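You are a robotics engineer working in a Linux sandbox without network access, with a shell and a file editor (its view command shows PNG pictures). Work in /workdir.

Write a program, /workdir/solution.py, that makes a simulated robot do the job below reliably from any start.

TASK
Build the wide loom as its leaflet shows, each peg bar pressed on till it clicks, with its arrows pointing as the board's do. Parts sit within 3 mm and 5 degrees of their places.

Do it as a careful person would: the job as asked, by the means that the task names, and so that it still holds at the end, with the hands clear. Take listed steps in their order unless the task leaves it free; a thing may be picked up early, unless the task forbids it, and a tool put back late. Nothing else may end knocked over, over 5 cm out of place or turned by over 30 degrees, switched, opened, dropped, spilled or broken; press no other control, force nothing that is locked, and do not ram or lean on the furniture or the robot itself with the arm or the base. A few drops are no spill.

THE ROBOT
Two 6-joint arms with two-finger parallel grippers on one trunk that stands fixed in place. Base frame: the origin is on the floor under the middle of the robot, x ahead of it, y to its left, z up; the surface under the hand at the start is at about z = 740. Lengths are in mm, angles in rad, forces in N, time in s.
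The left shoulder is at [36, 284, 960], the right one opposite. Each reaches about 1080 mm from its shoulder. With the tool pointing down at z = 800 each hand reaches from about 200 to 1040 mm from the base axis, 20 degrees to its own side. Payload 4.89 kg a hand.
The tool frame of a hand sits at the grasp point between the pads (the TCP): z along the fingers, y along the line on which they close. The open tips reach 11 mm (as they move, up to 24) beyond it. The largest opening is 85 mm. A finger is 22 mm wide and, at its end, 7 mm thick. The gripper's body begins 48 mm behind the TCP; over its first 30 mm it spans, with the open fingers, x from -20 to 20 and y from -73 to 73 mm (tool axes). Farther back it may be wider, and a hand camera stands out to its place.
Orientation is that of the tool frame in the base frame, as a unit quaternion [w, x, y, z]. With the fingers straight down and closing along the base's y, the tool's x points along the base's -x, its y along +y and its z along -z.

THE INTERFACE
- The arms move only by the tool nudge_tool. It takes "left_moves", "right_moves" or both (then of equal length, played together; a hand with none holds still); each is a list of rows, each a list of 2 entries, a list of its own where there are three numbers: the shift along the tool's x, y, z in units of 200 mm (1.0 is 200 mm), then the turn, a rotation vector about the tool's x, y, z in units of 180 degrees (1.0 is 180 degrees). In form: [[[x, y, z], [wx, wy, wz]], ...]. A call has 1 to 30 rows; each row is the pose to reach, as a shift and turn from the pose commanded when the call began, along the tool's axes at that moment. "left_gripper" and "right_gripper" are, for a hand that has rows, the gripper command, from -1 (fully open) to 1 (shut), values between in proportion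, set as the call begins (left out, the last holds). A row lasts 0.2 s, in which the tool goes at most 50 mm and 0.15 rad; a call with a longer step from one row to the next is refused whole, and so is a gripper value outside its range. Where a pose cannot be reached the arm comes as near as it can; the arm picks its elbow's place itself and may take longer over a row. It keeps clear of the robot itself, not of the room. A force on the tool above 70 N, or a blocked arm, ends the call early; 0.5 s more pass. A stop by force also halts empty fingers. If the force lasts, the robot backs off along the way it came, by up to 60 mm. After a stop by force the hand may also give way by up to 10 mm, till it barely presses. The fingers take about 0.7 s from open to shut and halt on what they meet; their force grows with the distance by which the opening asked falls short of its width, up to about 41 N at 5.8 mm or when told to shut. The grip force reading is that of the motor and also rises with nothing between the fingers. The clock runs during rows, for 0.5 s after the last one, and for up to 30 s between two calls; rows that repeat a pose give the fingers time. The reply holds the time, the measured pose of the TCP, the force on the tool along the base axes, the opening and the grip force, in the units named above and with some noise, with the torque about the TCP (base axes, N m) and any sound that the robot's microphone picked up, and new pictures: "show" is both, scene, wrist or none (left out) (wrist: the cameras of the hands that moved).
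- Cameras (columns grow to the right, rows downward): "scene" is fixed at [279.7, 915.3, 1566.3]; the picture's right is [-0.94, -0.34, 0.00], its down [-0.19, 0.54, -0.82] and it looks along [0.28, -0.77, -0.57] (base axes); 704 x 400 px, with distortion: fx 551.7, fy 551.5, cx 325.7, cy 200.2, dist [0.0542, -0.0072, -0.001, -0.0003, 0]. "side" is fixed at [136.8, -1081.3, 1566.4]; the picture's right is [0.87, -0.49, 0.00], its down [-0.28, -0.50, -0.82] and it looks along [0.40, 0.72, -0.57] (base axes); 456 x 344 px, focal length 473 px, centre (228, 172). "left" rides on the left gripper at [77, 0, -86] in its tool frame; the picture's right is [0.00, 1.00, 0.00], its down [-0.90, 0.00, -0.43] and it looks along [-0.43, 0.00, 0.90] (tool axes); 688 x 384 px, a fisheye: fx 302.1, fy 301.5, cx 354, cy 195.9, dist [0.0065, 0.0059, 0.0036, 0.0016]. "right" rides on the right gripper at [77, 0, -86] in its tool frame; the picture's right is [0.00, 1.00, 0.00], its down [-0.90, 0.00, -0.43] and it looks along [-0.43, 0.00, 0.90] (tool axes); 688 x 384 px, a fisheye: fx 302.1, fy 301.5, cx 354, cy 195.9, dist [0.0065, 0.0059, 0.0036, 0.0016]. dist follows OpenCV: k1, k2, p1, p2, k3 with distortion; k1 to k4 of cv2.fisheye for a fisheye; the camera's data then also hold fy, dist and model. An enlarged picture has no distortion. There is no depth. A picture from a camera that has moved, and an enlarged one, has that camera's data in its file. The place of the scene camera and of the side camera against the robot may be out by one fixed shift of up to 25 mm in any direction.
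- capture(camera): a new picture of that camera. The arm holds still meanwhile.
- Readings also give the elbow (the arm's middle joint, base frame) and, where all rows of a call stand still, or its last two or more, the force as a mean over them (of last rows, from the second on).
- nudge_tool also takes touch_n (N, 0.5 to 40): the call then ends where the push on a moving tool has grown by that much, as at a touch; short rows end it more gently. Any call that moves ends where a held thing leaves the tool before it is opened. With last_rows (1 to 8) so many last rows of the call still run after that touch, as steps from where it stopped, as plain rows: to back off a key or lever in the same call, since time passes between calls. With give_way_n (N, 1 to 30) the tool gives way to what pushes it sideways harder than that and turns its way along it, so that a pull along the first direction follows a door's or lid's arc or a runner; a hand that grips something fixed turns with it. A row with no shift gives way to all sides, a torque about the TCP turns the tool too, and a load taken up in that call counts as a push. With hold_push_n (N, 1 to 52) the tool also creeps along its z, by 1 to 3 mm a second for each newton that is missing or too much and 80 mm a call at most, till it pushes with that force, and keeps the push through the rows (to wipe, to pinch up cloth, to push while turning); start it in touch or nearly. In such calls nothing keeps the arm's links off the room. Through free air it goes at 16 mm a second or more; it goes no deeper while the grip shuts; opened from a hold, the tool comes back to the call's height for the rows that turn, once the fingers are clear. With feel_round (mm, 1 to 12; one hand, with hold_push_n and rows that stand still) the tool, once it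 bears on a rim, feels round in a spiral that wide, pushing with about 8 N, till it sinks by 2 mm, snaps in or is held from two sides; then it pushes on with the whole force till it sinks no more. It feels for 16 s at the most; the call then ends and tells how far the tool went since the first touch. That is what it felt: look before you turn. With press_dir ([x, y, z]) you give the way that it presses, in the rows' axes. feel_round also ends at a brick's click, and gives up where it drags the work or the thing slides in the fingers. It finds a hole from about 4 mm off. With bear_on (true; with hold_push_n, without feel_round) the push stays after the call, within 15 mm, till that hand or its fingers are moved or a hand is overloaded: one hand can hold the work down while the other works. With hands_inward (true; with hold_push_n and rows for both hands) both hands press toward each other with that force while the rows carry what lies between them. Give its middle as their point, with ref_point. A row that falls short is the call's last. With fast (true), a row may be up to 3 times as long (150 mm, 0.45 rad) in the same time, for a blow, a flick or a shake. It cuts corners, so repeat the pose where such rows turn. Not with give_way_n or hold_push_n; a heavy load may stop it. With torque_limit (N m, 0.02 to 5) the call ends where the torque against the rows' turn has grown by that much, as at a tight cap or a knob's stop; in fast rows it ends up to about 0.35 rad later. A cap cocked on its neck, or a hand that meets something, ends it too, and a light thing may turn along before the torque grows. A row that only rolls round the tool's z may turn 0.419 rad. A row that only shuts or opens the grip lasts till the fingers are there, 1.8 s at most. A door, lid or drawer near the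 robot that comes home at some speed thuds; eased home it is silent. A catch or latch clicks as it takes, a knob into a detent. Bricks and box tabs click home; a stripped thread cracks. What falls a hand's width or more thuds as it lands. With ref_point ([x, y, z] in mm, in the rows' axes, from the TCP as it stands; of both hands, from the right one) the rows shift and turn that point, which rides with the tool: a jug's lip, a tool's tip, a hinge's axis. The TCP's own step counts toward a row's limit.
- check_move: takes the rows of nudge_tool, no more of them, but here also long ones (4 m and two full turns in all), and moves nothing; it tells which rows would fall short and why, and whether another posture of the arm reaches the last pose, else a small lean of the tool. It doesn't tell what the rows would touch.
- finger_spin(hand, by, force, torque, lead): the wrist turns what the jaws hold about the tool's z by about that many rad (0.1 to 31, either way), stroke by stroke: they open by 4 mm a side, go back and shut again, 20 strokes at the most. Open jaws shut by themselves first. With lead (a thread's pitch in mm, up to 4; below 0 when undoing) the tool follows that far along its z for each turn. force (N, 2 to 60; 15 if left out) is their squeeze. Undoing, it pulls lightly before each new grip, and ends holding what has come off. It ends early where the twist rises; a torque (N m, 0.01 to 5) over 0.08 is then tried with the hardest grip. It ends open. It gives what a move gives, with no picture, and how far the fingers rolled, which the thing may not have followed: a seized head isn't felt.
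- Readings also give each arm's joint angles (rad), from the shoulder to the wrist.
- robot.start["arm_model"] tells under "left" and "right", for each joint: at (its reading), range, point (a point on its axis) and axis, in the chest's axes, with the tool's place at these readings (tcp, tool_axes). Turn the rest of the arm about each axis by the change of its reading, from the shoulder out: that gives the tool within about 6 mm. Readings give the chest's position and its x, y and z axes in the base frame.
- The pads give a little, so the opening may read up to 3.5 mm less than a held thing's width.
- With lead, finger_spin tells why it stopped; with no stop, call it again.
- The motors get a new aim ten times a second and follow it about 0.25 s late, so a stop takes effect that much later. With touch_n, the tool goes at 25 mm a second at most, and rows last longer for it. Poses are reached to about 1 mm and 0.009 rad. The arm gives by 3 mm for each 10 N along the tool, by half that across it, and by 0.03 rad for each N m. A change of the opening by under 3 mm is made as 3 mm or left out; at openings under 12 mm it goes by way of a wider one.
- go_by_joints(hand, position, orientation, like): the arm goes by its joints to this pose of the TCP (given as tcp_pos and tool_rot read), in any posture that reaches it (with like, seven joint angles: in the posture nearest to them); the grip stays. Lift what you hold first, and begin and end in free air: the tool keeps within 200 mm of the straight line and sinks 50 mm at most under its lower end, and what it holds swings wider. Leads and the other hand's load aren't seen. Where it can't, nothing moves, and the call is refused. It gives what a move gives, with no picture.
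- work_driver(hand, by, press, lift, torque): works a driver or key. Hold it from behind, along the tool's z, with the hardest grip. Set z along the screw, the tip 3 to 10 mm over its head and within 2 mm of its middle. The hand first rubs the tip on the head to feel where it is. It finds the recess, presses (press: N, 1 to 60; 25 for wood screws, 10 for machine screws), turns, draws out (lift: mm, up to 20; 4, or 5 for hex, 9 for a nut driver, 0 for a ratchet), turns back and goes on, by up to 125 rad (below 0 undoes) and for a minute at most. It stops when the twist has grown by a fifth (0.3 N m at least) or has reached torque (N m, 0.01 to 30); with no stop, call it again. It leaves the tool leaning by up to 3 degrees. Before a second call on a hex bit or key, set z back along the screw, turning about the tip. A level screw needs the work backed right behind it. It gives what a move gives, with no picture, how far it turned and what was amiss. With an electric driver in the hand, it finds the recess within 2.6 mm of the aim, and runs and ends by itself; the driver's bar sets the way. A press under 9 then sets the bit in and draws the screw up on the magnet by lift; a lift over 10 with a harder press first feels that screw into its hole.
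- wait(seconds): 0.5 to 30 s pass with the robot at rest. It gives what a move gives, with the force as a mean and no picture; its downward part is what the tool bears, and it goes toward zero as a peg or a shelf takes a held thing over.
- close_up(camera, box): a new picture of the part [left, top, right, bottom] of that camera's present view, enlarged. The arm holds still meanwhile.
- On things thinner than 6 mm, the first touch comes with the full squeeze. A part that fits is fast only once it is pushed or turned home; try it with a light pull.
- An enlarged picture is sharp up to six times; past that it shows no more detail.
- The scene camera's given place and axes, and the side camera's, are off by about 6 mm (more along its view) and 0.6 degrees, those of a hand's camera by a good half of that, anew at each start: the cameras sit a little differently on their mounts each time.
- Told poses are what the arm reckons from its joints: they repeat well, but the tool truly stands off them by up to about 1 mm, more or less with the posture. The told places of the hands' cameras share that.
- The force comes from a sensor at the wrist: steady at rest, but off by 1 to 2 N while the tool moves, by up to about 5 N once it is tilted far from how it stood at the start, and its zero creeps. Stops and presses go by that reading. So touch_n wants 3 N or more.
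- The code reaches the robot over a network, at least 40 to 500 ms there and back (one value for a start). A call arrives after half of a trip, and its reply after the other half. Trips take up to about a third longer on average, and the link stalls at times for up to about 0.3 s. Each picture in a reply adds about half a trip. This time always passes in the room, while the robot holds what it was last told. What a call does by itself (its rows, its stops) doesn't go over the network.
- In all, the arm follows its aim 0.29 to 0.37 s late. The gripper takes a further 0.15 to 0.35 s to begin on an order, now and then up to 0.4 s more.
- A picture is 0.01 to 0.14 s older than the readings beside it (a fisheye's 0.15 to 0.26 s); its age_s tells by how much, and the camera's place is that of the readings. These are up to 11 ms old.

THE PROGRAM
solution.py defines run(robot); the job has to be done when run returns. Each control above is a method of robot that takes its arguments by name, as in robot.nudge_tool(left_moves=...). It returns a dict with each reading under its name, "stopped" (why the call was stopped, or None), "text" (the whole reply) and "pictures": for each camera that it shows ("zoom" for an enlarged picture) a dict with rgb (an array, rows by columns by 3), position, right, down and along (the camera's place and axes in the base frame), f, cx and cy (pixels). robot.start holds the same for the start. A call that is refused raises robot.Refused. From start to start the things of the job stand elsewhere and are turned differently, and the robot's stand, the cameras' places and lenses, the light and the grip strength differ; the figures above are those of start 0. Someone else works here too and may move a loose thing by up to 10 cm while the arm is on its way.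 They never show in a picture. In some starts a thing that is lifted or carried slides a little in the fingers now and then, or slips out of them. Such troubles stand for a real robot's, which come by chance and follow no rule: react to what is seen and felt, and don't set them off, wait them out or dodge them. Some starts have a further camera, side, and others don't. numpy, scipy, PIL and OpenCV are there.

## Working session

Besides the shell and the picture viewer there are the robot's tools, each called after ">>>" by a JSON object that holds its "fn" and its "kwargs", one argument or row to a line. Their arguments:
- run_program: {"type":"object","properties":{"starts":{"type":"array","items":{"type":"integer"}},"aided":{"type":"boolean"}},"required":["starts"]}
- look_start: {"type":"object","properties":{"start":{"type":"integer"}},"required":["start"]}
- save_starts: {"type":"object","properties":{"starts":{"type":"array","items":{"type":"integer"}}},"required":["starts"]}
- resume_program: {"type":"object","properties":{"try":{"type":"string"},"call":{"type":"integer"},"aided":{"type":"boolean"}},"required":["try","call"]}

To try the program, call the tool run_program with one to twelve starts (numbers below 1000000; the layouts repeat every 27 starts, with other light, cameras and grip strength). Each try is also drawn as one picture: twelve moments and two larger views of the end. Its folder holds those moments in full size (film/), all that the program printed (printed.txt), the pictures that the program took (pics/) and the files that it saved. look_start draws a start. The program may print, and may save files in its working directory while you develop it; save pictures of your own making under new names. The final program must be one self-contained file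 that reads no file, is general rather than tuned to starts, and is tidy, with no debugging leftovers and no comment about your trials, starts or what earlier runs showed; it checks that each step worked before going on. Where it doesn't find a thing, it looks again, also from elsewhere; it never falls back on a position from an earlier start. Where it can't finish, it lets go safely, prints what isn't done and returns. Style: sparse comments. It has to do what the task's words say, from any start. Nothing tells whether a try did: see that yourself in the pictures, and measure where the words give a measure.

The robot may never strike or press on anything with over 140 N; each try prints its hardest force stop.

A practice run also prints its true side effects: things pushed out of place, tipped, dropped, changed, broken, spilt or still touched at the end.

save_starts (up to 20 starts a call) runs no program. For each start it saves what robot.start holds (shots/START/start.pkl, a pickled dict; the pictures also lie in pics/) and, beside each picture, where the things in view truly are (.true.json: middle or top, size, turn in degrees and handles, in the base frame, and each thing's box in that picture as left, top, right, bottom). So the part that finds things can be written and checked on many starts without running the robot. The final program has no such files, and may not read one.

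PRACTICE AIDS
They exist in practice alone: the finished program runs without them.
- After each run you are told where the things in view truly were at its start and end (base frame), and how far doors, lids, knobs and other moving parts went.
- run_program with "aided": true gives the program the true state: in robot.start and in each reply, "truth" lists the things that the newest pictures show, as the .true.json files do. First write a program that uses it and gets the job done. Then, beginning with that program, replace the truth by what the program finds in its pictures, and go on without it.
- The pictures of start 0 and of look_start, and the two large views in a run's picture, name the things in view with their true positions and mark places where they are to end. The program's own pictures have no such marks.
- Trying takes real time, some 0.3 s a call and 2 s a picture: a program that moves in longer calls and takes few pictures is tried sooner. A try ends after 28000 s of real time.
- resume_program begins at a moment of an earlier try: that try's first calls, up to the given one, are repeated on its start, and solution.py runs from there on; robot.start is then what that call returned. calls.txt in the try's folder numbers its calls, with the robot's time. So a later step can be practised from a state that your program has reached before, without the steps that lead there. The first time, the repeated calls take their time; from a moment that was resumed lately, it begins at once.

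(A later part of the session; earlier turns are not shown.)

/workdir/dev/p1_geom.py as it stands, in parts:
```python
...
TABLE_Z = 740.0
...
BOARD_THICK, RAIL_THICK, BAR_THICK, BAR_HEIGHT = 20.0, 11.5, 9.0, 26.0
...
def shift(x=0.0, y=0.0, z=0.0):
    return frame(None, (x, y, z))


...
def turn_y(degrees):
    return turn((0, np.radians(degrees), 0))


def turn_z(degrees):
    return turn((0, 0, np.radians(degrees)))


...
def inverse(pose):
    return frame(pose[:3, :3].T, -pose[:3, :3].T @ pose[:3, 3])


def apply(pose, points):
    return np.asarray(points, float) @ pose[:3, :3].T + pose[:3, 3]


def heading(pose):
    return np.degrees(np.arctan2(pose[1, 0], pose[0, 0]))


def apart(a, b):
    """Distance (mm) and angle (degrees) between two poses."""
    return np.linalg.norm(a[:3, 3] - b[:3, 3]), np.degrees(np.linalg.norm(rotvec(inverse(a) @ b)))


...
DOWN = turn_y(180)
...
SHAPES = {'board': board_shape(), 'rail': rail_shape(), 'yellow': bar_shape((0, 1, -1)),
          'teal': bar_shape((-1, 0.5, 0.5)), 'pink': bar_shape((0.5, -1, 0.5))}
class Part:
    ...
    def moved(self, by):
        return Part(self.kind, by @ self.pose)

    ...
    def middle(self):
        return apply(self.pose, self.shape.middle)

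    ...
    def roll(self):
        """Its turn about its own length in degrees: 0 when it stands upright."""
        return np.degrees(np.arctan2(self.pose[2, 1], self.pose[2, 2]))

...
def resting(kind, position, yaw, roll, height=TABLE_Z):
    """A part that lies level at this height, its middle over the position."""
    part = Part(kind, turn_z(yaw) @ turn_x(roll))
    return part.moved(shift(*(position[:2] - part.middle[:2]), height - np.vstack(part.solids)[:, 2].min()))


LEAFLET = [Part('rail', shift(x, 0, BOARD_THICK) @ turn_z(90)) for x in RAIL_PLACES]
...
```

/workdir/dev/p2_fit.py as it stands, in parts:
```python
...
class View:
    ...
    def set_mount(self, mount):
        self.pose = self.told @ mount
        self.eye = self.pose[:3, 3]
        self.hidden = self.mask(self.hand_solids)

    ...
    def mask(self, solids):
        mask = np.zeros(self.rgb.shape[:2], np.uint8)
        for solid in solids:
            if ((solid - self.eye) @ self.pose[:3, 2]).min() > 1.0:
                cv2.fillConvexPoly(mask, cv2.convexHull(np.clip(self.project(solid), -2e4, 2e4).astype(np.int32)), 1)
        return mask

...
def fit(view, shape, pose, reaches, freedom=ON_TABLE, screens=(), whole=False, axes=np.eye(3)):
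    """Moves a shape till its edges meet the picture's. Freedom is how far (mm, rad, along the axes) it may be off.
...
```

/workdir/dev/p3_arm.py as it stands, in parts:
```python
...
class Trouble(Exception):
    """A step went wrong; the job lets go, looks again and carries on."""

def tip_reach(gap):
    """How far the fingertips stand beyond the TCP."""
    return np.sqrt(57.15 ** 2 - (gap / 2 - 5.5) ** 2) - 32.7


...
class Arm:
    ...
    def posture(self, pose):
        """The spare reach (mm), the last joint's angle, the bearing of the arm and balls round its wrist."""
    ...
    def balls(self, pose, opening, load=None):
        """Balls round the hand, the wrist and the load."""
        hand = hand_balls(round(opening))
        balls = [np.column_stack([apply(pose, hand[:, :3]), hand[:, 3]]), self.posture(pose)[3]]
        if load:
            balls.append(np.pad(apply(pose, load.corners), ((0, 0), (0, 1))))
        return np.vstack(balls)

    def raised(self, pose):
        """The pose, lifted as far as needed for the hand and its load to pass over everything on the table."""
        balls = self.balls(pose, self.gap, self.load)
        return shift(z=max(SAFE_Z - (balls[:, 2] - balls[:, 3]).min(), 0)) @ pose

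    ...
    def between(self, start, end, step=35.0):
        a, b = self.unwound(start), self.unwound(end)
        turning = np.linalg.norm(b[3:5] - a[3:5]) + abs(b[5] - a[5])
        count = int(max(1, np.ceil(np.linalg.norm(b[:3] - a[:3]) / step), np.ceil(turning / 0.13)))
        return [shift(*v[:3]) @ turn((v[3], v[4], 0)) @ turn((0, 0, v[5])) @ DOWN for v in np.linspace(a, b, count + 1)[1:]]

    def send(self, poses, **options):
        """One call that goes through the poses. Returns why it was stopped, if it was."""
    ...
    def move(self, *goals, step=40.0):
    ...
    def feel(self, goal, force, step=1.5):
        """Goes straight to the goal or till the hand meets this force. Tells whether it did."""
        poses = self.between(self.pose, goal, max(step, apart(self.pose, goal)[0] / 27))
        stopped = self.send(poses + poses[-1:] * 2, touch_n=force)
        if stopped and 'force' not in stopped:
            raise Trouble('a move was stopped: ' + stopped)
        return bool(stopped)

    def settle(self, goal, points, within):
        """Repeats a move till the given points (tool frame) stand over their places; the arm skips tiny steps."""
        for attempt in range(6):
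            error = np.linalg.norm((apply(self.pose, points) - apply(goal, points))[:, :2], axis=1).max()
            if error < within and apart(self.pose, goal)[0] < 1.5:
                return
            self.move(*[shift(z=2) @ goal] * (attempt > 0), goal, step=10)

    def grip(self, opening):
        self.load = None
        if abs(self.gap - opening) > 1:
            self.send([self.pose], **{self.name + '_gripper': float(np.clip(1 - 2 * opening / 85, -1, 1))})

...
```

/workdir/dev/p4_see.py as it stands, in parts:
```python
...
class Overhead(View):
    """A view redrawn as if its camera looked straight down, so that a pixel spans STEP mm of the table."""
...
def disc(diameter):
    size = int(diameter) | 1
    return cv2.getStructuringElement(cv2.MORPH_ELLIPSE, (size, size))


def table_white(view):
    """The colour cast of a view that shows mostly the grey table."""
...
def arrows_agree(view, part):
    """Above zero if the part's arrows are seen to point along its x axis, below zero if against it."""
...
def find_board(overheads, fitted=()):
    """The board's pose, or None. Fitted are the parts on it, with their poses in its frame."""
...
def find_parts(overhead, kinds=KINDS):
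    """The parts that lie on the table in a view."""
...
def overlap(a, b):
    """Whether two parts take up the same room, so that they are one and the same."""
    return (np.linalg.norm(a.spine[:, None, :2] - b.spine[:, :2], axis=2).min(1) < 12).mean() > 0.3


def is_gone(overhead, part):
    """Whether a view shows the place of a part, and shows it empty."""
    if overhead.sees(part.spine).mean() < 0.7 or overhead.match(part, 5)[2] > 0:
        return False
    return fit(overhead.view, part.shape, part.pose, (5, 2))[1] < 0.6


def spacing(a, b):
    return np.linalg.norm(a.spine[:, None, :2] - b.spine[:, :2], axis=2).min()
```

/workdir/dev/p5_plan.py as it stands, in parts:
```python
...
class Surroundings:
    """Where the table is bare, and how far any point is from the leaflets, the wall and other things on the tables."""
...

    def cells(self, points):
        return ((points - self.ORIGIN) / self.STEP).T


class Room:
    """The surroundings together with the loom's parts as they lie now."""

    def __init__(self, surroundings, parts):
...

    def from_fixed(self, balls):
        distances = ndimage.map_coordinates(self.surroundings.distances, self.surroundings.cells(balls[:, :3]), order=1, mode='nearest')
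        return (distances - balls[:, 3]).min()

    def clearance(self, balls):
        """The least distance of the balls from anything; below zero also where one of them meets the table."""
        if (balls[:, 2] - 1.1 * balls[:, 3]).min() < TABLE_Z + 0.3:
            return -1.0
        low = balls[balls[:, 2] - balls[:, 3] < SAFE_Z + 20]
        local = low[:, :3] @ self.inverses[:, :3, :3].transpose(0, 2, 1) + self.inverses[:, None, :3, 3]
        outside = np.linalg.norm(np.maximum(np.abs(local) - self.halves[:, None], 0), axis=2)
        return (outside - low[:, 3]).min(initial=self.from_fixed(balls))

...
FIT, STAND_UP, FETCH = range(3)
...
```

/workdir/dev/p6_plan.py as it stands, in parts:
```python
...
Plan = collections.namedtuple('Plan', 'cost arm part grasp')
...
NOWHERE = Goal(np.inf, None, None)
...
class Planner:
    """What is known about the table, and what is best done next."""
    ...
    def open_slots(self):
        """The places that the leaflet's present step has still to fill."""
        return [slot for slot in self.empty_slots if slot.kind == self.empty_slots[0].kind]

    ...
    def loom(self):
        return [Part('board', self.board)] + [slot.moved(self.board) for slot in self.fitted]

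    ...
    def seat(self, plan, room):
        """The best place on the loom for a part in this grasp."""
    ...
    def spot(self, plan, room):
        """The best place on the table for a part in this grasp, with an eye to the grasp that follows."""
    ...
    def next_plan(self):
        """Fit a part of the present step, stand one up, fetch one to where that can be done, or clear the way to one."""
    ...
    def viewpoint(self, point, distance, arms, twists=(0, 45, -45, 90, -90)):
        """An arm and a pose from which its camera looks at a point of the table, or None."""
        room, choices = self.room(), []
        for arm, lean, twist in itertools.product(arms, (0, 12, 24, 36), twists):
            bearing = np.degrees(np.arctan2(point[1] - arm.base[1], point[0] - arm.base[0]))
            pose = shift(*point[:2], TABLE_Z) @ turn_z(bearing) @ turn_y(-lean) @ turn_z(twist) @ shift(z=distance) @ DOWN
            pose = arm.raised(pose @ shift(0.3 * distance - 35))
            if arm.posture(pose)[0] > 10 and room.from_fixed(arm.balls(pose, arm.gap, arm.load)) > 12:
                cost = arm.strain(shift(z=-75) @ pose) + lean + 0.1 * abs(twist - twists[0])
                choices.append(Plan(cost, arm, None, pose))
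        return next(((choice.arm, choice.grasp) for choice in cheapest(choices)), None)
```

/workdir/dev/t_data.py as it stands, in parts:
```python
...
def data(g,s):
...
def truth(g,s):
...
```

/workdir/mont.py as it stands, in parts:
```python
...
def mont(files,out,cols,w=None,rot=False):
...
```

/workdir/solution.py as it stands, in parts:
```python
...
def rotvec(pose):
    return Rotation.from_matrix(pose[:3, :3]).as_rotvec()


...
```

```bash
cd /workdir; cat > dev/p7_do.py <<'E'


# ---------------------------------------------------------------- doing the job

SURVEY_VIEWS = ((500, 0), (770, -8))  # x, lean
CALIBRATION_VIEWS = ((0, 230, -40, 0), (-90, 160, -20, 55), (0, 120, 45, 0), (90, 160, -20, -55), (140, 150, -50, 0))  # twist, z, x, y
SEARCH_POINTS = [np.array([x, y]) for x in (450, 650, 850, 990) for y in (-400, -200, 0, 200, 400)]
IN_FINGERS = (3, 0.5, 2, 0.01, 0.08, 0.01)
PRESSES = (14, 22, 31, 40)


class Job(Planner):
    def __init__(self, robot):
        readings = dict(robot.start)
        super().__init__([Arm(robot, name, readings) for name in ('left', 'right')])
        self.robot, self.arm = robot, self.arms[1]
        self.grasp = None
        self.overheads, self.ever_seen = [], []
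        self.fresh = []  # parts seen since the hand last touched anything
        self.board_lost = False
        self.lookouts, self.searches = [], 0

    # moving

    def travel(self, goal):
        """Takes the hand over the things on the table, and round the leaflets, to a pose above the goal."""
        arm = self.arm
        start, end = arm.raised(arm.pose), arm.raised(goal)
        back = [shift(min(600 - pose[0, 3], 0)) @ pose for pose in (start, end)]

        def margin(pose):
            reach = arm.posture(pose)[0]
            return min(reach, self.room().from_fixed(arm.balls(pose, arm.gap, arm.load)), 12) if self.surroundings else reach

        for stops in ([start, end], [start, back[0], end], [start, back[1], end], [start, *back, end]):
            path = [arm.raised(pose) for a, b in zip(stops, stops[1:]) for pose in arm.between(a, b)]
            if min(map(margin, path)) > min(margin(start), margin(end)) - 0.5:
                break
        arm.move(start, *path)

    def lower(self, goal):
        if self.arm.feel(goal, 7, 4):
            self.mishaps.append(goal)
            raise Trouble('something is in the way')

    def park(self):
        self.travel(shift(450, 500 * self.arm.side, 1050) @ DOWN)

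    def use(self, arm):
        if arm is not self.arm:
            self.park()
            self.arm = arm

    # looking

    def survey(self):
        views = []
        for arm in self.arms:
            self.use(arm)
            for x, lean in SURVEY_VIEWS:
                self.travel(shift(x, 230 * arm.side, 1050) @ turn_y(lean) @ DOWN)
                views.append((arm, arm.view()))
            arm.white = table_white(views[-2][1])
            for _, view in views[-2:]:
                view.rgb /= arm.white
        self.overheads = [Overhead(view) for _, view in views]
        self.board = find_board(self.overheads)
        self.remap()
        for arm in self.arms[::-1]:
            self.calibrate(arm)
        for arm, view in views:
            view.set_mount(arm.mount)
        self.overheads = [Overhead(view) for _, view in views]
        for overhead in self.overheads:
            self.note_parts(overhead)
        self.remap()
        self.fresh = []
        self.start_search(self.board[:2, 3])

    def remap(self):
        self.ever_seen += self.loose + self.loom
        self.surroundings = Surroundings(self.overheads, self.ever_seen)

    def calibrate(self, arm):
        for _ in range(3):
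            if self.board is None or self.board_lost:
                self.search_board()
            self.use(arm)
            views = []
            for twist, z, x, y in CALIBRATION_VIEWS:
                pose = shift(*self.board[:2, 3] + (x, y * arm.side), TABLE_Z + z) @ turn_z(-arm.side * twist) @ DOWN
                if arm.posture(pose)[0] > 10 and self.room().from_fixed(arm.balls(pose, arm.gap)) > 15:
                    self.travel(pose)
                    views.append(arm.view())
            mount, board, agreement = calibrate(views, self.board)
            if agreement > 0.8:
                arm.mount, self.board = mount, board
                return
            self.board_lost = True
        raise Stuck('the cameras could not be calibrated on the board')

    def look_at(self, point, distance=130, twists=(0, 45, -45, 90, -90), arm=None):
        """Takes a picture of that place from above, and notes what it shows."""
        free = [self.arm] if self.arm.load else [arm] if arm else self.arms
        choice = self.viewpoint(point, distance, free, twists)
        if not choice:
            return None
        self.use(choice[0])
        self.travel(choice[1])
        view = self.arm.view()
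        if self.arm.load:
            view.hidden |= cv2.dilate(view.mask([self.arm.held.corners]), disc(25))
        overhead = Overhead(view)
        self.note_board(overhead)
        if not self.board_lost:
            self.note_parts(overhead)
        return overhead

    def note_board(self, overhead):
        if self.board is not None and not self.board_lost:
            pose, agreement, count = fit(overhead.view, SHAPES['board'], self.board, (4, 2), screens=self.screens())
            if count < 70 or (agreement > 0.5 and np.all(np.less(apart(pose, self.board), (5, 2)))):
                return
        board = find_board([overhead], self.fitted)
        self.board_lost = board is None
        if not self.board_lost:
            self.board = board

    def screens(self):
        return [part.corners for part in self.loom[1:]]

    def note_parts(self, overhead):
        for part in [part for part in self.loose if is_gone(overhead, part)]:
            self.forget(part)
        for part in find_parts(overhead, sorted({slot.kind for slot in self.empty_slots})):
            if np.all(np.abs(apply(inverse(self.board), part.middle)[:2]) < SHAPES['board'].high[:2] + 5):
                continue
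            same = [old for old in self.loose if overlap(old, part)]
            if all(part.mark > old.mark * (1 if old in self.fresh else 0.5) for old in same):
                self.loose = [old for old in self.loose if old not in same] + [part]
                self.fresh.append(part)

    def forget(self, part):
        self.loose.remove(part)
        self.start_search(part.middle[:2])

    def start_search(self, near):
        rings = [near + step for step in ((0, 0), (-110, 0), (0, 110), (0, -110), (110, 0))]
        self.lookouts = rings + sorted(SEARCH_POINTS, key=lambda point: np.linalg.norm(point - near))
        self.searches += 1

    def search(self):
        """One more look for the parts that aren't accounted for."""
        twists = np.roll((0, 60, -60), self.searches)
        known = list(self.loose)
        overhead = self.look_at(self.lookouts.pop(0), 190, twists)
        if overhead and any(self.surroundings.hides(part) for part in self.loose if part not in known):
            self.overheads.append(overhead)
            self.remap()

    def search_board(self):
        self.board_lost = True
        near = (650, 0) if self.board is None else self.board[:2, 3]
        for point in [near] + sorted(SEARCH_POINTS, key=lambda point: np.linalg.norm(point - near)):
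            self.look_at(point, 230)
            if not self.board_lost:
                return self.remap()
        raise Stuck('the board was not found')

    @property
    def missing(self):
        held = [self.arm.load] if self.arm.load else []
        return collections.Counter(slot.kind for slot in self.empty_slots) - collections.Counter(part.kind for part in self.loose + held)

    # handling

    def pick(self, plan):
        _, arm, part, grasp = plan
        self.use(arm)
        self.fresh, planned = [], part.pose @ grasp.pose
        self.travel(planned)
        arm.grip(grasp.opening)
        self.lower(shift(z=32) @ planned)
        view = arm.view(part.corners, 25)
        pose, agreement, _ = fit(view, part.shape, part.pose, (4, 2.5, 1.5, 1), whole=part.kind != 'rail', screens=self.near(part))
        if agreement < 0.6 or (part.kind != 'rail' and part.upright and arrows_agree(view, Part(part.kind, pose)) < 0):
            part.mark = 0
            self.mishaps.append(planned)
            raise Trouble('a part does not lie as it was seen')
        part.pose, goal = pose, pose @ grasp.pose
        arm.settle(shift(z=30) @ goal, [(0, 0, 0)], 0.7)
        self.lower(goal)
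        load = part.moved(inverse(arm.pose))
        arm.grip(0)
        part.mark = 0
        if abs(arm.gap - grasp.width) > 3:
            self.mishaps.append(goal)
            arm.grip(grasp.opening)
            raise Trouble('the fingers did not get hold of a part')
        self.loose.remove(part)
        arm.load, arm.load_gap, self.grasp = load, arm.gap, grasp
        arm.move(shift(z=12) @ arm.pose, step=6)

    def near(self, part):
        return [other.corners for other in self.loose + self.loom if other is not part and spacing(part, other) < 150]

    def deliver(self):
        arm = self.arm
        grasp = self.grasp._replace(pose=inverse(arm.load.pose))
        plan, room = Plan(0, arm, arm.held, grasp), self.room()
        goal = self.seat(plan, room) if grasp.use == FIT else NOWHERE
        if goal.slot and goal.cost < np.inf:
            return self.install(goal)
        goal = self.spot(plan, room)
        if goal is NOWHERE:
            raise Stuck('there is no room to put a part down')
        self.put_down(goal.pose)

    def put_down(self, rest):
        arm = self.arm
        goal = rest @ inverse(arm.load.pose)
        self.travel(goal)
        self.lower(shift(z=9) @ goal)
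        arm.feel(shift(z=-4) @ goal, 4)
        part = Part(arm.load.kind, rest)
        self.release()
        self.loose.append(resting(part.kind, part.middle, heading(rest), 90 * round(part.roll / 90)))

    def release(self):
        self.arm.grip(self.grasp.opening)
        self.arm.move(shift(z=14) @ self.arm.pose, step=7)

    def sight(self, reaches):
        """Measures the board and the held part in one picture."""
        arm = self.arm
        view = arm.view()
        pose, agreement, _ = fit(view, arm.load.shape, arm.held.pose, reaches, IN_FINGERS, axes=arm.pose[:3, :3])
        if agreement < 0.6:
            self.grasp = self.grasp._replace(use=FETCH)
            raise Trouble('a part has shifted in the fingers')
        arm.load.pose = inverse(arm.pose) @ pose
        pose, agreement, _ = fit(view, SHAPES['board'], self.board, reaches, screens=self.screens() + [arm.held.corners])
        if agreement < 0.55:
            self.board_lost = True
            raise Trouble('the board is not where it was')
        self.board = pose

    def install(self, goal):
        arm, rail = self.arm, goal.slot.kind == 'rail'

        def above(height):
            return shift(z=height) @ self.board @ goal.pose @ inverse(arm.load.pose)

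        self.travel(above(0))
        self.sight((6, 4, 2, 1.2))
        arm.move(arm.raised(above(0)))
        self.lower(above(14))
        for offset in ((0, 0), (0, 0), (0.9, 0), (-0.9, 0), (0, 0.9), (0, -0.9)):
            self.sight((3, 2, 1, 1))
            aside = shift(*self.board[:3, :2] @ offset)
            arm.settle(aside @ above(13 if rail else 11), apply(arm.load.pose, [(-50, 0, 0), (50, 0, 0)]), 0.5)
            arm.feel(aside @ above(-3), 8, 1.0)
            if arm.pose[2, 3] - above(0)[2, 3] < (2.5 if rail else 3.4):
                break
            arm.move(above(14), step=7)
        else:
            self.mishaps.append(above(0))
            self.grasp = self.grasp._replace(use=FETCH)
            raise Trouble('a part does not go into its place')
        self.release()
        self.fitted.append(goal.slot)
        if not rail:
            self.press(goal.slot)
        print('Fitted %s %d of %d' % (goal.slot.kind, len(self.fitted), len(LEAFLET)))

    def press(self, slot):
        """Presses on a bar's middle peg with the shut fingers, harder each time, till it clicks."""
        arm = self.arm
        top = self.board @ slot.pose @ shift(-0.5, 0, BAR_HEIGHT + tip_reach(0))
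        top = min((top @ turn_z(side) @ DOWN for side in (-90, 90)), key=lambda pose: apart(pose, arm.pose)[1])
        arm.move(shift(z=20) @ top)
        arm.grip(0)
        arm.move(shift(z=6) @ top)
        for force in PRESSES:
            if 'snap' not in arm.heard:
                arm.feel(shift(z=-4 - 0.4 * force) @ top, force)
        if 'snap' not in arm.heard:
            arm.send([arm.pose] * 10, hold_push_n=52)
        arm.move(shift(z=25) @ top, step=10)
        if 'snap' not in arm.heard:
            raise Trouble('a bar did not click')

    # the whole job

    def step(self):
        if self.board_lost:
            return self.search_board()
        if self.arm.load:
            self.arm.heard = ''
            return self.deliver()
        if self.missing and self.lookouts:
            return self.search()
        plan = self.next_plan()
        if not plan:
            raise Stuck('no %s can be got hold of' % self.open_slots[0].kind)
        if plan.part in self.fresh:
            return self.pick(plan)
        self.look_at(plan.part.middle[:2], arm=plan.arm)
        if plan.part in self.loose and not self.board_lost:
            self.fresh.append(plan.part) if plan.part.mark else self.forget(plan.part)

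    def recover(self):
        arm = self.arm
        if arm.load and arm.gap < arm.load_gap - 5:
            arm.load = None
            self.start_search(arm.pose[:2, 3])
        self.fresh = []

    def build(self):
        self.survey()
        for _ in range(300):
            if not self.empty_slots:
                return
            try:
                self.step()
            except (Trouble, self.robot.Refused) as trouble:
                print('Looking again:', trouble)
                self.recover()
        raise Stuck('too many attempts')


def run(robot):
    job = Job(robot)
    try:
        job.build()
    except Stuck as reason:
        print('Not finished:', reason)
    job.park()
E
python3 - <<'E'
def sub(f,a,b,n=1):
    s=open(f).read(); assert s.count(a)>=1,(f,a); open(f,'w').write(s.replace(a,b) if n==0 else s.replace(a,b,n))
sub('dev/p3_arm.py','''def tip_reach(gap):''','''class Stuck(Exception):
    """The job can't be finished."""


def tip_reach(gap):''')
sub('dev/p5_plan.py','''    def cells(self, points):
        return ((points - self.ORIGIN) / self.STEP).T
''','''    def cells(self, points):
        return ((points - self.ORIGIN) / self.STEP).T

    def hides(self, part):
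        """Whether a part has been taken for something fixed."""
        return not ndimage.map_coordinates(self.bare, self.cells(part.spine)[:2], order=0).all()
''')
sub('dev/p6_plan.py',"""        return [Part('board', self.board)] + [slot""","""        return [] if self.board is None else [Part('board', self.board)] + [slot""")
sub('dev/p5_plan.py',"""    def from_fixed(self, balls):
        distances = ndimage.map_coordinates(self.surroundings.distances, self.surroundings.cells(balls[:, :3]), order=1, mode='nearest')
        return (distances - balls[:, 3]).min()

""","")
sub('dev/p5_plan.py',"initial=self.from_fixed(balls)","initial=self.surroundings.clearance(balls)")
sub('dev/p5_plan.py',"""    def hides(self, part):""","""    def clearance(self, balls):
        return (ndimage.map_coordinates(self.distances, self.cells(balls[:, :3]), order=1, mode='nearest') - balls[:, 3]).min()

    def hides(self, part):""")
sub('dev/p7_do.py',"self.room().from_fixed","self.surroundings.clearance",0)
sub('dev/p6_plan.py',"room.from_fixed","self.surroundings.clearance",0)
sub('dev/p6_plan.py',"        room, choices = self.room(), []\n","        choices = []\n")
E
cat > dev/t_plan.py <<'E'
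from t_data import *
import time,types
g=load('p1_geom.py','p2_fit.py','p3_arm.py','p4_see.py','p5_plan.py','p6_plan.py'); globals().update({k:v for k,v in g.items() if not k.startswith('__')})
def prep(s):
    d=data(g,s); T=truth(g,s); out=[]
    for n in ('left','right'):
        V=d['survey'][n]+d['cal'][n]
        white=table_white(V[0])
        for v in V: v.rgb=(v.rgb/white).astype(np.float32)
        m,b,q=calibrate(V[:1]+V[2:],d['board'])
        for v in V: v.set_mount(m)
        out.append(V)
    return out,T,b,d
for s in map(int,sys.argv[1:]):
    VV,T,b,d=prep(s)
    robot=types.SimpleNamespace(start=d['start']); readings=dict(d['start'])
    P=Planner([Arm(robot,n,readings) for n in ('left','right')]); P.board=b
    P.loose=[Part(k,p) for k,p in T if k!='board']
    P.surroundings=Surroundings([Overhead(v) for v in VV[0][:2]+VV[1][:2]],P.loose+P.loom)
    log=[]; t=time.time()
    for i in range(60):
        if not P.empty_slots: break
        plan=P.next_plan()
        if not plan: log.append('STUCK'); break
        room=P.room(plan.part); P.loose.remove(plan.part)
        goal=P.seat(plan,room) if plan.grasp.use==FIT else NOWHERE
        if goal.cost<np.inf: P.fitted.append(goal.slot); log.append('%s%s%.0f'%(plan.arm.name[0].upper(),plan.part.kind[0],plan.cost))
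        else:
            goal=P.spot(plan,room); p=Part(plan.part.kind,goal.pose)
            P.loose.append(resting(p.kind,p.middle,heading(p.pose),90*round(p.roll/90)))
            log.append('%s%s%s%.0f/%.0f'%(plan.arm.name[0].upper(),'^' if plan.grasp.use==STAND_UP else '>>>',p.kind[0],plan.cost,p.roll))
    print(s,len(log),round(time.time()-t),' '.join(log))
E
cd dev; python3 t_plan.py 0 3 5 7 9 11 13 16 19 22 25
```

```text
0 23 4 Lr23 Rr24 Rr21 Rr31 Ly10 R^y81/14 Ry6 L^t57/0 Lt12 R^t73/14 Rt9 R^t97/24 Rt9 L>>>t123/90 L^t64/14 Lt13 Lp11 L^p60/14 Lp13 R^p76/14 Rp9 R^p96/24 Rp9
3 23 3 Lr24 Lr24 Rr24 Rr24 R^y81/14 Ry6 L^y85/14 Ly15 Rt10 R^t63/0 Rt17 L^t71/14 Lt10 R^t78/0 Rt9 R^p72/14 Rp9 R^p74/14 Rp11 R^p77/14 Rp9 L^p82/24 Lp9
5 23 3 Rr22 Lr23 Rr24 Lr30 Ry19 L^y81/14 Ly6 L^t57/0 Lt10 R^t70/14 Rt10 L^t74/14 Lt11 L^t80/14 Lt14 R^p54/0 Rp9 L^p66/14 Lp9 L^p68/14 Lp10 R^p80/14 Rp10
7 25 4 Rr21 Lr24 Rr26 Rr36 R^y66/0 Ly12 R^y80/0 R>>>y124/0 Ry6 L^t51/0 Lt12 R^t77/14 Rt9 L^t79/14 Lt13 R^t101/24 Rt10 L^p51/0 Lp11 R^p77/14 Rp9 L^p75/14 Lp14 R^p88/24 Rp11
9 22 3 Rr25 Lr25 Rr27 Rr22 R^y94/24 Ry6 R^y96/24 Ry6 Lt21 L^t68/14 Lt10 R^t74/14 Rt9 R^t84/24 Rt9 Rp10 L^p55/0 Lp9 L^p68/14 Lp11 R^p77/14 Rp9
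11 23 4 Rr26 Lr31 Lr39 L>>>r159/0 Lr21 R^y76/0 Ry9 R^y101/0 Ry10 L^t55/0 Lt9 R^t78/14 Rt11 R^t68/14 Rt11 L^t90/24 Lt9 Lp10 Rp10 R^p49/0 Rp10 L^p77/14 Lp9
13 23 3 Lr20 Lr22 Rr29 Rr34 R^y77/14 Ry6 R^y86/14 Ry11 R^t58/0 Rt9 R^t79/14 Rt17 L^t79/14 Lt9 R^t85/24 Rt23 Lp9 L^p57/0 Lp9 L^p63/0 Lp17 R^p73/14 Rp10
16 26 6 Lr25 Rr32 Rr48 L>>>r151/0 Lr24 L^y79/14 Ly8 R^y93/24 Ry6 L^t76/14 Lt11 R^t72/14 Rt9 R^t76/14 Rt11 R>>>t146/90 R^t52/0 Rt11 Lp21 R^p68/14 Rp10 R^p76/14 Rp11 L>>>p125/90 R^p60/0 Rp11
19 24 3 Rr25 Lr27 Rr29 Lr34 R^y69/14 Ry5 L^y82/14 Ly8 R^t71/14 Rt9 L^t68/14 Lt10 L^t77/14 Lt10 R^t79/14 Rt9 L^p51/0 Lp9 R^p74/14 Rp9 R^p84/14 Rp9 R^p94/28 Rp9
22 23 3 Rr21 Rr23 Rr29 Lr42 Ry21 L^y61/14 Ry11 R^t69/14 Rt9 L^t68/14 Lt12 R^t78/14 Rt9 R^t71/14 Rt10 L^p66/14 Lp11 R^p73/14 Rp11 L^p67/14 Lp13 R^p81/14 Rp11
25 24 4 Lr22 Lr26 Rr29 Lr31 R^y54/0 Ry6 L^y74/14 Ly6 L^t62/0 Lt9 L^t70/14 Lt10 R^t74/14 Rt9 R^t83/14 Rt9 R^p55/0 Rp9 R^p72/14 Rp10 L^p87/14 Lp9 L^p91/28 Lp9
```

```bash
cd /workdir; cat > dev/dbg.py <<'E'


# ---- dev only
import traceback, pickle, time
_log=open('log.txt','w'); _S={'job':None,'pic':0,'n':0}
def L(*a):
    j=_S['job']; print('%6.1f #%d'%(j.arm.readings['clock'] if j else 0,_S['n']),*a,file=_log,flush=True)
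def P(p): return '(%.1f %.1f %.1f | %.1f %.1f %.1f)'%(*p[:3,3],*np.degrees(rotvec(p)))
def Q(p): return '%s@%.0f,%.0f y%.0f r%.0f m%.2f'%(p.kind,*p.middle[:2],heading(p.pose),p.roll,p.mark)
def T(p): 
    return '[%.0f %.0f %.0f lean %.0f]'%(*p[:3,3],np.degrees(np.arccos(-p[2,2])))
_fit=fit
def fit(view,shape,pose,*a,**k):
    r=_fit(view,shape,pose,*a,**k)
    if _S.get('fitlog'): L('   fit',[k for k,v in SHAPES.items() if v is shape][0],P(inverse(pose)@r[0]),'%.2f'%r[1],r[2])
    return r
def wrap(cls,name,before=None,after=None,fitlog=False):
    f=getattr(cls,name)
    def g(self,*a,**k):
        if before: L(before(self,*a,**k))
        old=_S.get('fitlog'); _S['fitlog']=fitlog or (old and cls is Arm)
        try: r=f(self,*a,**k)
        except Exception as e:
            if not getattr(e,'seen',0): L('!!',name,type(e).__name__,str(e)[:300]); e.seen=1
            raise
        finally: _S['fitlog']=old
        if after:
            m=after(self,r,*a,**k)
            if m: L(m)
        return r
    setattr(cls,name,g)
class Counting:
    def __init__(s,r): s.r=r; s.start=r.start; s.Refused=r.Refused
    def __getattr__(s,n):
        f=getattr(s.r,n)
        def g(**k):
            _S['n']+=1; r=f(**k)
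            if r.get('heard'): L('   heard',r['heard'])
            if r.get('stopped') and 'touch_n' not in k: L('   STOP',r['stopped'][:200])
            return r
        return g
wrap(Job,'survey',after=lambda s,r:'survey board %s missing %s mounts %s'%(P(s.board),dict(s.missing),[P(a.mount) for a in s.arms]))
wrap(Job,'look_at',after=lambda s,r,p,*a,**k:'look %s %s %s loose %d miss %s'%(np.round(p),s.arm.name,T(s.arm.pose) if r else None,len(s.loose),dict(s.missing)))
wrap(Job,'forget',before=lambda s,p:'FORGET '+Q(p))
wrap(Job,'pick',before=lambda s,p:'PICK %s %s use %d cost %.0f %s'%(p.arm.name,Q(p.part),p.grasp.use,p.cost,T(p.part.pose@p.grasp.pose)),after=lambda s,r,p:'   gap %.1f/%.1f'%(s.arm.gap,p.grasp.width),fitlog=True)
wrap(Job,'put_down',before=lambda s,r:'PUT %s %s'%(Q(Part(s.arm.load.kind,r)),T(r@inverse(s.arm.load.pose))))
wrap(Job,'install',before=lambda s,g:'INSTALL %s %s'%(g.slot.kind,g.slot.pose[:2,3]))
wrap(Job,'sight',fitlog=True)
wrap(Job,'press',before=lambda s,slot:'   press')
wrap(Job,'step')
wrap(Arm,'feel',after=lambda s,r,g,f,*a,**k:'   feel %d -> %s %s'%(f,r,np.round(s.pose[:3,3]-g[:3,3],1)) if r or f!=7 else None)
_view=Arm.view
def view(self,*a,**k):
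    v=_view(self,*a,**k); _S['pic']+=1
    pickle.dump(dict({k:x for k,x in v.__dict__.items() if k not in('rgb','hidden')},jpg=cv2.imencode('.png',np.clip(v.rgb,0,255).astype(np.uint8))[1],tool=self.pose,gap=self.gap,load=(self.load.kind,self.load.pose) if self.load else None,board=_S['job'].board,fitted=[LEAFLET.index(x) for x in _S['job'].fitted],loose=[(p.kind,p.pose) for p in _S['job'].loose]),open('v%04d.pkl'%_S['n'],'wb'))
    return v
Arm.view=view
_init=Job.__init__
def init(self,robot): _init(self,robot); _S['job']=self
Job.__init__=init
_run=run
def run(robot):
    try: _run(Counting(robot))
    except Exception: L(traceback.format_exc()); raise
    L('END fitted',len(_S['job'].fitted))
E
cat > mk.sh <<'E'
#!/bin/bash
cd /workdir; cat dev/p[1-9]_*.py "${@/#/dev/}" > solution.py; python3 -m py_compile solution.py && wc -l solution.py
E
chmod +x mk.sh; ./mk.sh dbg.py; df -h /workdir | tail -1
```

```text
1385 solution.py
/dev/vda        252G  2.1G   80G   3% /
```

>>> {"fn": "run_program", "kwargs": {
  "starts": [0]
}}

```text
start 0: the program ran to its end; ended at 484 s after 229 calls; force stops 0; side effects: wl bar5 is still touched; picture: runs/017_start0/film.png
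truly, at the start (base frame, mm): loom board middle [540.0, -116.0, 755.0], turned -34.0 degrees; stud rail middle [853.0, -167.0, 748.0], turned -9.0 degrees; stud rail middle [871.0, -1.0, 748.0], turned 175.0 degrees; stud rail middle [906.0, -210.0, 748.0], turned 5.0 degrees; stud rail middle [519.0, 135.0, 748.0], turned 118.0 degrees; pink peg bar middle [742.0, -142.0, 748.0], turned -99.0 degrees; pink peg bar middle [726.0, 122.0, 753.0], turned -84.0 degrees; teal peg bar middle [686.0, -435.0, 748.0], turned -159.0 degrees; teal peg bar middle [777.0, 206.0, 748.0], turned 179.0 degrees; yellow peg bar middle [758.0, -311.0, 748.0], turned -119.0 degrees; yellow peg bar middle [796.0, 100.0, 753.0], turned -113.0 degrees; teal peg bar middle [903.0, -394.0, 748.0], turned 32.0 degrees; teal peg bar middle [920.0, 179.0, 748.0], turned 78.0 degrees; pink peg bar middle [604.0, 222.0, 748.0], turned -175.0 degrees; pink peg bar middle [611.0, -326.0, 748.0], turned -126.0 degrees; large gear middle [666.0, -555.0, 767.0], turned -90.0 degrees
truly, at the end (base frame, mm): loom board middle [540.0, -116.0, 755.0], turned -34.0 degrees; stud rail middle [562.0, -128.0, 768.0], turned -34.0 degrees; stud rail middle [521.0, -100.0, 768.0], turned 145.0 degrees; stud rail middle [603.0, -156.0, 768.0], turned -34.0 degrees; stud rail middle [479.0, -72.0, 768.0], turned 146.0 degrees; pink peg bar middle [742.0, -142.0, 748.0], turned -99.0 degrees; pink peg bar middle [726.0, 122.0, 753.0], turned -84.0 degrees; teal peg bar middle [686.0, -435.0, 748.0], turned -159.0 degrees; teal peg bar middle [777.0, 206.0, 748.0], turned 179.0 degrees; yellow peg bar middle [438.0, -501.0, 1027.0], turned 88.0 degrees; yellow peg bar middle [496.0, -83.0, 785.0], turned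 -34.0 degrees; teal peg bar middle [903.0, -394.0, 748.0], turned 32.0 degrees; teal peg bar middle [920.0, 179.0, 748.0], turned 78.0 degrees; pink peg bar middle [604.0, 222.0, 748.0], turned -175.0 degrees; pink peg bar middle [611.0, -326.0, 748.0], turned -126.0 degrees; large gear middle [666.0, -555.0, 767.0], turned -90.0 degrees
Fitted rail 1 of 14
Fitted rail 2 of 14
Fitted rail 3 of 14
Fitted rail 4 of 14
Fitted yellow 5 of 14
Not finished: no yellow can be got hold of
```

```bash
cd /workdir; cat runs/017_start0/log.txt
```

```text
  63.7 #31 survey board (540.7 -113.8 740.1 | 0.0 -0.0 -34.4) missing {} mounts ['(0.8 -2.8 0.3 | 0.2 0.2 0.1)', '(1.1 -1.1 6.5 | -0.1 0.1 0.0)']
  73.0 #33 look [519. 134.] left [517 136 870 lean 1] loose 14 miss {}
  73.0 #33 PICK left rail@519,134 y-152 r0 m1.93 use 0 cost 23 [519 134 766 lean 0]
  81.3 #37    fit rail (-0.5 -0.3 0.0 | -0.0 0.0 0.0) 0.87 315
  88.8 #41    gap 16.0/16.2
  88.8 #41 INSTALL rail [-75.   0.]
  91.9 #43    fit rail (-0.2 0.2 -0.7 | -0.0 0.8 0.1) 1.00 214
  91.9 #43    fit board (0.1 0.1 0.0 | 0.0 -0.0 0.0) 1.00 186
  96.6 #46    fit rail (0.1 0.2 -0.1 | -0.0 0.1 -0.1) 1.00 214
  96.6 #46    fit board (-0.0 -0.2 0.0 | 0.0 -0.0 0.0) 1.00 141
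 102.6 #48    feel 8 -> False [ 0.4 -0.1  2.4]
 115.7 #53 look [ 907. -210.] right [905 -212 871 lean 0] loose 13 miss {}
 115.7 #53 PICK right rail@907,-209 y-85 r0 m1.91 use 0 cost 25 [907 -209 766 lean 0]
 124.4 #57    fit rail (-0.4 -0.4 0.0 | -0.0 0.0 0.1) 0.89 315
 133.2 #62    gap 16.0/16.2
 133.2 #62 INSTALL rail [75.  0.]
 136.5 #64    fit rail (-0.6 -0.5 0.0 | 0.0 0.6 -0.3) 1.00 212
 136.5 #64    fit board (1.0 1.5 0.0 | -0.0 -0.0 -0.1) 1.00 252
 141.3 #67    fit rail (0.2 -0.2 -0.1 | 0.0 0.2 0.0) 0.99 215
 141.3 #67    fit board (-0.3 -0.2 0.0 | 0.0 -0.0 -0.0) 1.00 204
 155.2 #74    feel 8 -> False [0.2 0.5 2.7]
 161.6 #78 look [ 854. -167.] right [851 -168 870 lean 0] loose 12 miss {}
 161.6 #78 PICK right rail@855,-167 y-99 r0 m1.94 use 0 cost 21 [855 -167 766 lean 0]
 168.4 #81    fit rail (-0.1 -0.5 0.0 | -0.0 0.0 0.0) 0.93 315
 175.6 #85    gap 16.0/16.2
 175.6 #85 INSTALL rail [25.  0.]
 178.9 #87    fit rail (-0.2 0.7 -0.4 | -0.0 0.7 -0.2) 1.00 210
 178.9 #87    fit board (0.1 0.0 -0.0 | -0.0 -0.0 -0.0) 1.00 340
 183.6 #90    fit rail (-0.4 -0.0 -0.2 | -0.0 0.2 0.0) 0.98 215
 183.6 #90    fit board (0.1 0.0 0.0 | 0.0 -0.0 0.1) 1.00 273
 197.2 #97    feel 8 -> False [0.5 0.5 2.6]
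 203.6 #101 look [873.   0.] right [846 -14 866 lean 12] loose 11 miss {}
 203.6 #101 PICK right rail@873,-0 y-95 r0 m2.01 use 0 cost 31 [872 -6 768 lean 15]
 210.6 #104    fit rail (0.1 -0.5 0.0 | 0.0 0.0 0.0) 0.99 315
 217.8 #108    gap 16.0/16.2
 217.8 #108 INSTALL rail [-25.   0.]
 221.5 #110    fit rail (-0.7 0.9 0.3 | -0.0 1.1 0.1) 0.99 195
 221.5 #110    fit board (0.2 -0.1 -0.0 | 0.0 -0.0 0.0) 1.00 309
 226.4 #113    fit rail (0.0 -0.4 0.1 | 0.0 0.0 -0.0) 1.00 202
 226.4 #113    fit board (0.0 -0.1 0.0 | 0.0 -0.0 -0.0) 1.00 192
 231.1 #114    feel 8 -> False [-0.3  0.4  2.5]
 242.5 #119 look [798. 101.] left [793 102 869 lean 0] loose 10 miss {}
 242.5 #119 PICK left yellow@796,99 y-113 r0 m1.85 use 0 cost 10 [797 100 782 lean 0]
 248.8 #123    fit yellow (-0.1 -0.0 0.0 | 0.0 0.0 0.1) 0.97 393
 256.7 #127    gap 47.4/47.3
 256.7 #127 INSTALL yellow [-55.   0.]
 260.5 #129    fit yellow (-0.6 -0.2 -0.4 | -1.3 -0.1 -0.1) 0.99 240
 260.5 #129    fit board (-0.9 -1.2 -0.0 | 0.0 -0.0 0.2) 1.00 249
 264.6 #132    fit yellow (-0.4 0.1 -0.1 | 0.1 -0.0 -0.1) 0.99 241
 264.6 #132    fit board (-0.2 0.1 -0.0 | 0.0 0.0 -0.0) 1.00 172
 277.6 #139    feel 8 -> True [ 0.1 -0.1  4.6]
 280.5 #141    press
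 284.9 #145    heard snap
 287.6 #145    feel 14 -> True [ 0.4 -0.1 10.1]
 298.3 #149 look [ 759. -311.] right [755 -312 870 lean 0] loose 9 miss {}
 298.3 #149 PICK right yellow@760,-311 y-119 r90 m1.70 use 1 cost 80 [746 -302 765 lean 30]
 310.6 #154    fit yellow (0.5 0.0 0.8 | 0.0 0.2 -0.0) 0.99 240
 318.4 #158    gap 47.7/47.3
 318.4 #158 PUT yellow@805,-270 y180 r14 m0.00 [806 -282 775 lean 46]
 330.0 #161    feel 4 -> True [-0.3 -0.3  7.1]
 338.3 #165 FORGET yellow@805,-270 y180 r0 m0.00
 338.3 #165 look [ 805. -270.] right [802 -271 870 lean 0] loose 8 miss {'yellow': 1}
 342.7 #167 look [ 805. -270.] right [797 -290 930 lean 0] loose 8 miss {'yellow': 1}
 346.0 #169 look [ 695. -270.] right [689 -293 930 lean 0] loose 8 miss {'yellow': 1}
 349.9 #171 look [ 805. -160.] right [801 -182 930 lean 0] loose 8 miss {'yellow': 1}
 353.9 #173 FORGET teal@904,-393 y31 r90 m1.43
 353.9 #173 look [ 805. -380.] right [796 -400 931 lean 0] loose 7 miss {'yellow': 1, 'teal': 1}
 358.3 #175 look [ 904. -393.] right [882 -394 930 lean 0] loose 7 miss {'yellow': 1, 'teal': 1}
 361.9 #177 look [ 794. -393.] right [772 -394 930 lean 0] loose 7 miss {'yellow': 1, 'teal': 1}
 365.6 #179 look [ 904. -283.] right [882 -287 929 lean 0] loose 8 miss {'yellow': 1}
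 370.1 #181 look [ 904. -503.] right [884 -502 930 lean 0] loose 8 miss {'yellow': 1}
 373.7 #183 look [1014. -393.] right [954 -395 921 lean 12] loose 8 miss {'yellow': 1}
 377.4 #185 look [ 850 -400] right [828 -401 930 lean 0] loose 8 miss {'yellow': 1}
 380.9 #187 look [ 990 -400] right [929 -402 921 lean 12] loose 8 miss {'yellow': 1}
 385.1 #189 look [ 850 -200] right [829 -205 930 lean 0] loose 8 miss {'yellow': 1}
 388.6 #191 look [ 990 -200] right [931 -214 921 lean 12] loose 8 miss {'yellow': 1}
 393.7 #193 look [ 650 -400] right [629 -402 930 lean 0] loose 8 miss {'yellow': 1}
 397.8 #195 look [ 650 -200] right [628 -207 930 lean 0] loose 8 miss {'yellow': 1}
 408.0 #198 look [850   0] left [831 10 930 lean 0] loose 8 miss {'yellow': 1}
 410.9 #200 look [990   0] left [901 40 904 lean 24] loose 8 miss {'yellow': 1}
 418.7 #203 look [ 450 -400] right [429 -401 930 lean 0] loose 8 miss {'yellow': 1}
 427.3 #206 look [650   0] left [633 14 928 lean 0] loose 8 miss {'yellow': 1}
 436.1 #209 look [ 450 -200] right [432 -211 930 lean 0] loose 8 miss {'yellow': 1}
 445.1 #212 look [850 200] left [829 206 931 lean 0] loose 8 miss {'yellow': 1}
 447.6 #214 look [990 200] left [932 214 921 lean 12] loose 8 miss {'yellow': 1}
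 457.1 #217 look [450   0] right [436 -16 930 lean 0] loose 8 miss {'yellow': 1}
 466.4 #220 look [650 200] left [629 207 929 lean 0] loose 8 miss {'yellow': 1}
 469.6 #222 look [450 200] left [431 212 930 lean 0] loose 8 miss {'yellow': 1}
 474.1 #224 look [850 400] left [829 400 929 lean 0] loose 8 miss {'yellow': 1}
 474.1 #224 look [990 400] left None loose 8 miss {'yellow': 1}
 477.3 #226 look [650 400] left [628 400 930 lean 0] loose 8 miss {'yellow': 1}
 480.8 #228 look [450 400] left [428 401 930 lean 0] loose 8 miss {'yellow': 1}
 480.8 #228 !! step Stuck no yellow can be got hold of
 484.1 #229 END fitted 5
```

```bash
cd /workdir; cat > dev/show.py <<'E'
import sys,pickle,glob,cv2,numpy as np
sys.path.insert(0,'/workdir'); from mont import mont
def rgb(run,n):
    d=pickle.load(open(glob.glob('/workdir/runs/%s*/v%04d.pkl'%(run,n))[0],'rb')); im=cv2.imdecode(d['jpg'],1)[:,:,::-1].copy()
    cv2.putText(im,'%s #%d'%(run,n),(5,20),0,0.6,(0,0,255),2); return im
if __name__=='__main__':
    cols,w=int(sys.argv[1]),int(sys.argv[2]); ims=[]
    for a in sys.argv[3:]:
        if a.isdigit(): ims.append(rgb(run,int(a)))
        else: run=a.rstrip(':')
    mont(ims,'/workdir/pics/a.png',cols,w)
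E
python3 dev/show.py 3 520 017: 154 165 129; sed -n 152,166p runs/017_start0/calls.txt | cut -c1-260; ls runs/017_start0 | head -5; ls runs/017_start0/film
```

```text
152 307.3 s nudge_tool
153 310.6 s nudge_tool
154 310.7 s close_up
155 312.2 s nudge_tool
156 314.9 s nudge_tool
157 316.9 s nudge_tool
158 318.4 s nudge_tool
159 323.8 s nudge_tool
160 328.1 s nudge_tool
161 330.0 s nudge_tool
162 331.7 s nudge_tool
163 333.3 s nudge_tool
164 338.3 s nudge_tool
165 338.4 s close_up
166 342.7 s nudge_tool
calls.txt
film
film.png
log.txt
pics
00_0s.png
01_31s.png
02_48s.png
03_79s.png
04_104s.png
05_137s.png
06_165s.png
07_211s.png
08_268s.png
09_332s.png
10_394s.png
11_484s.png
```

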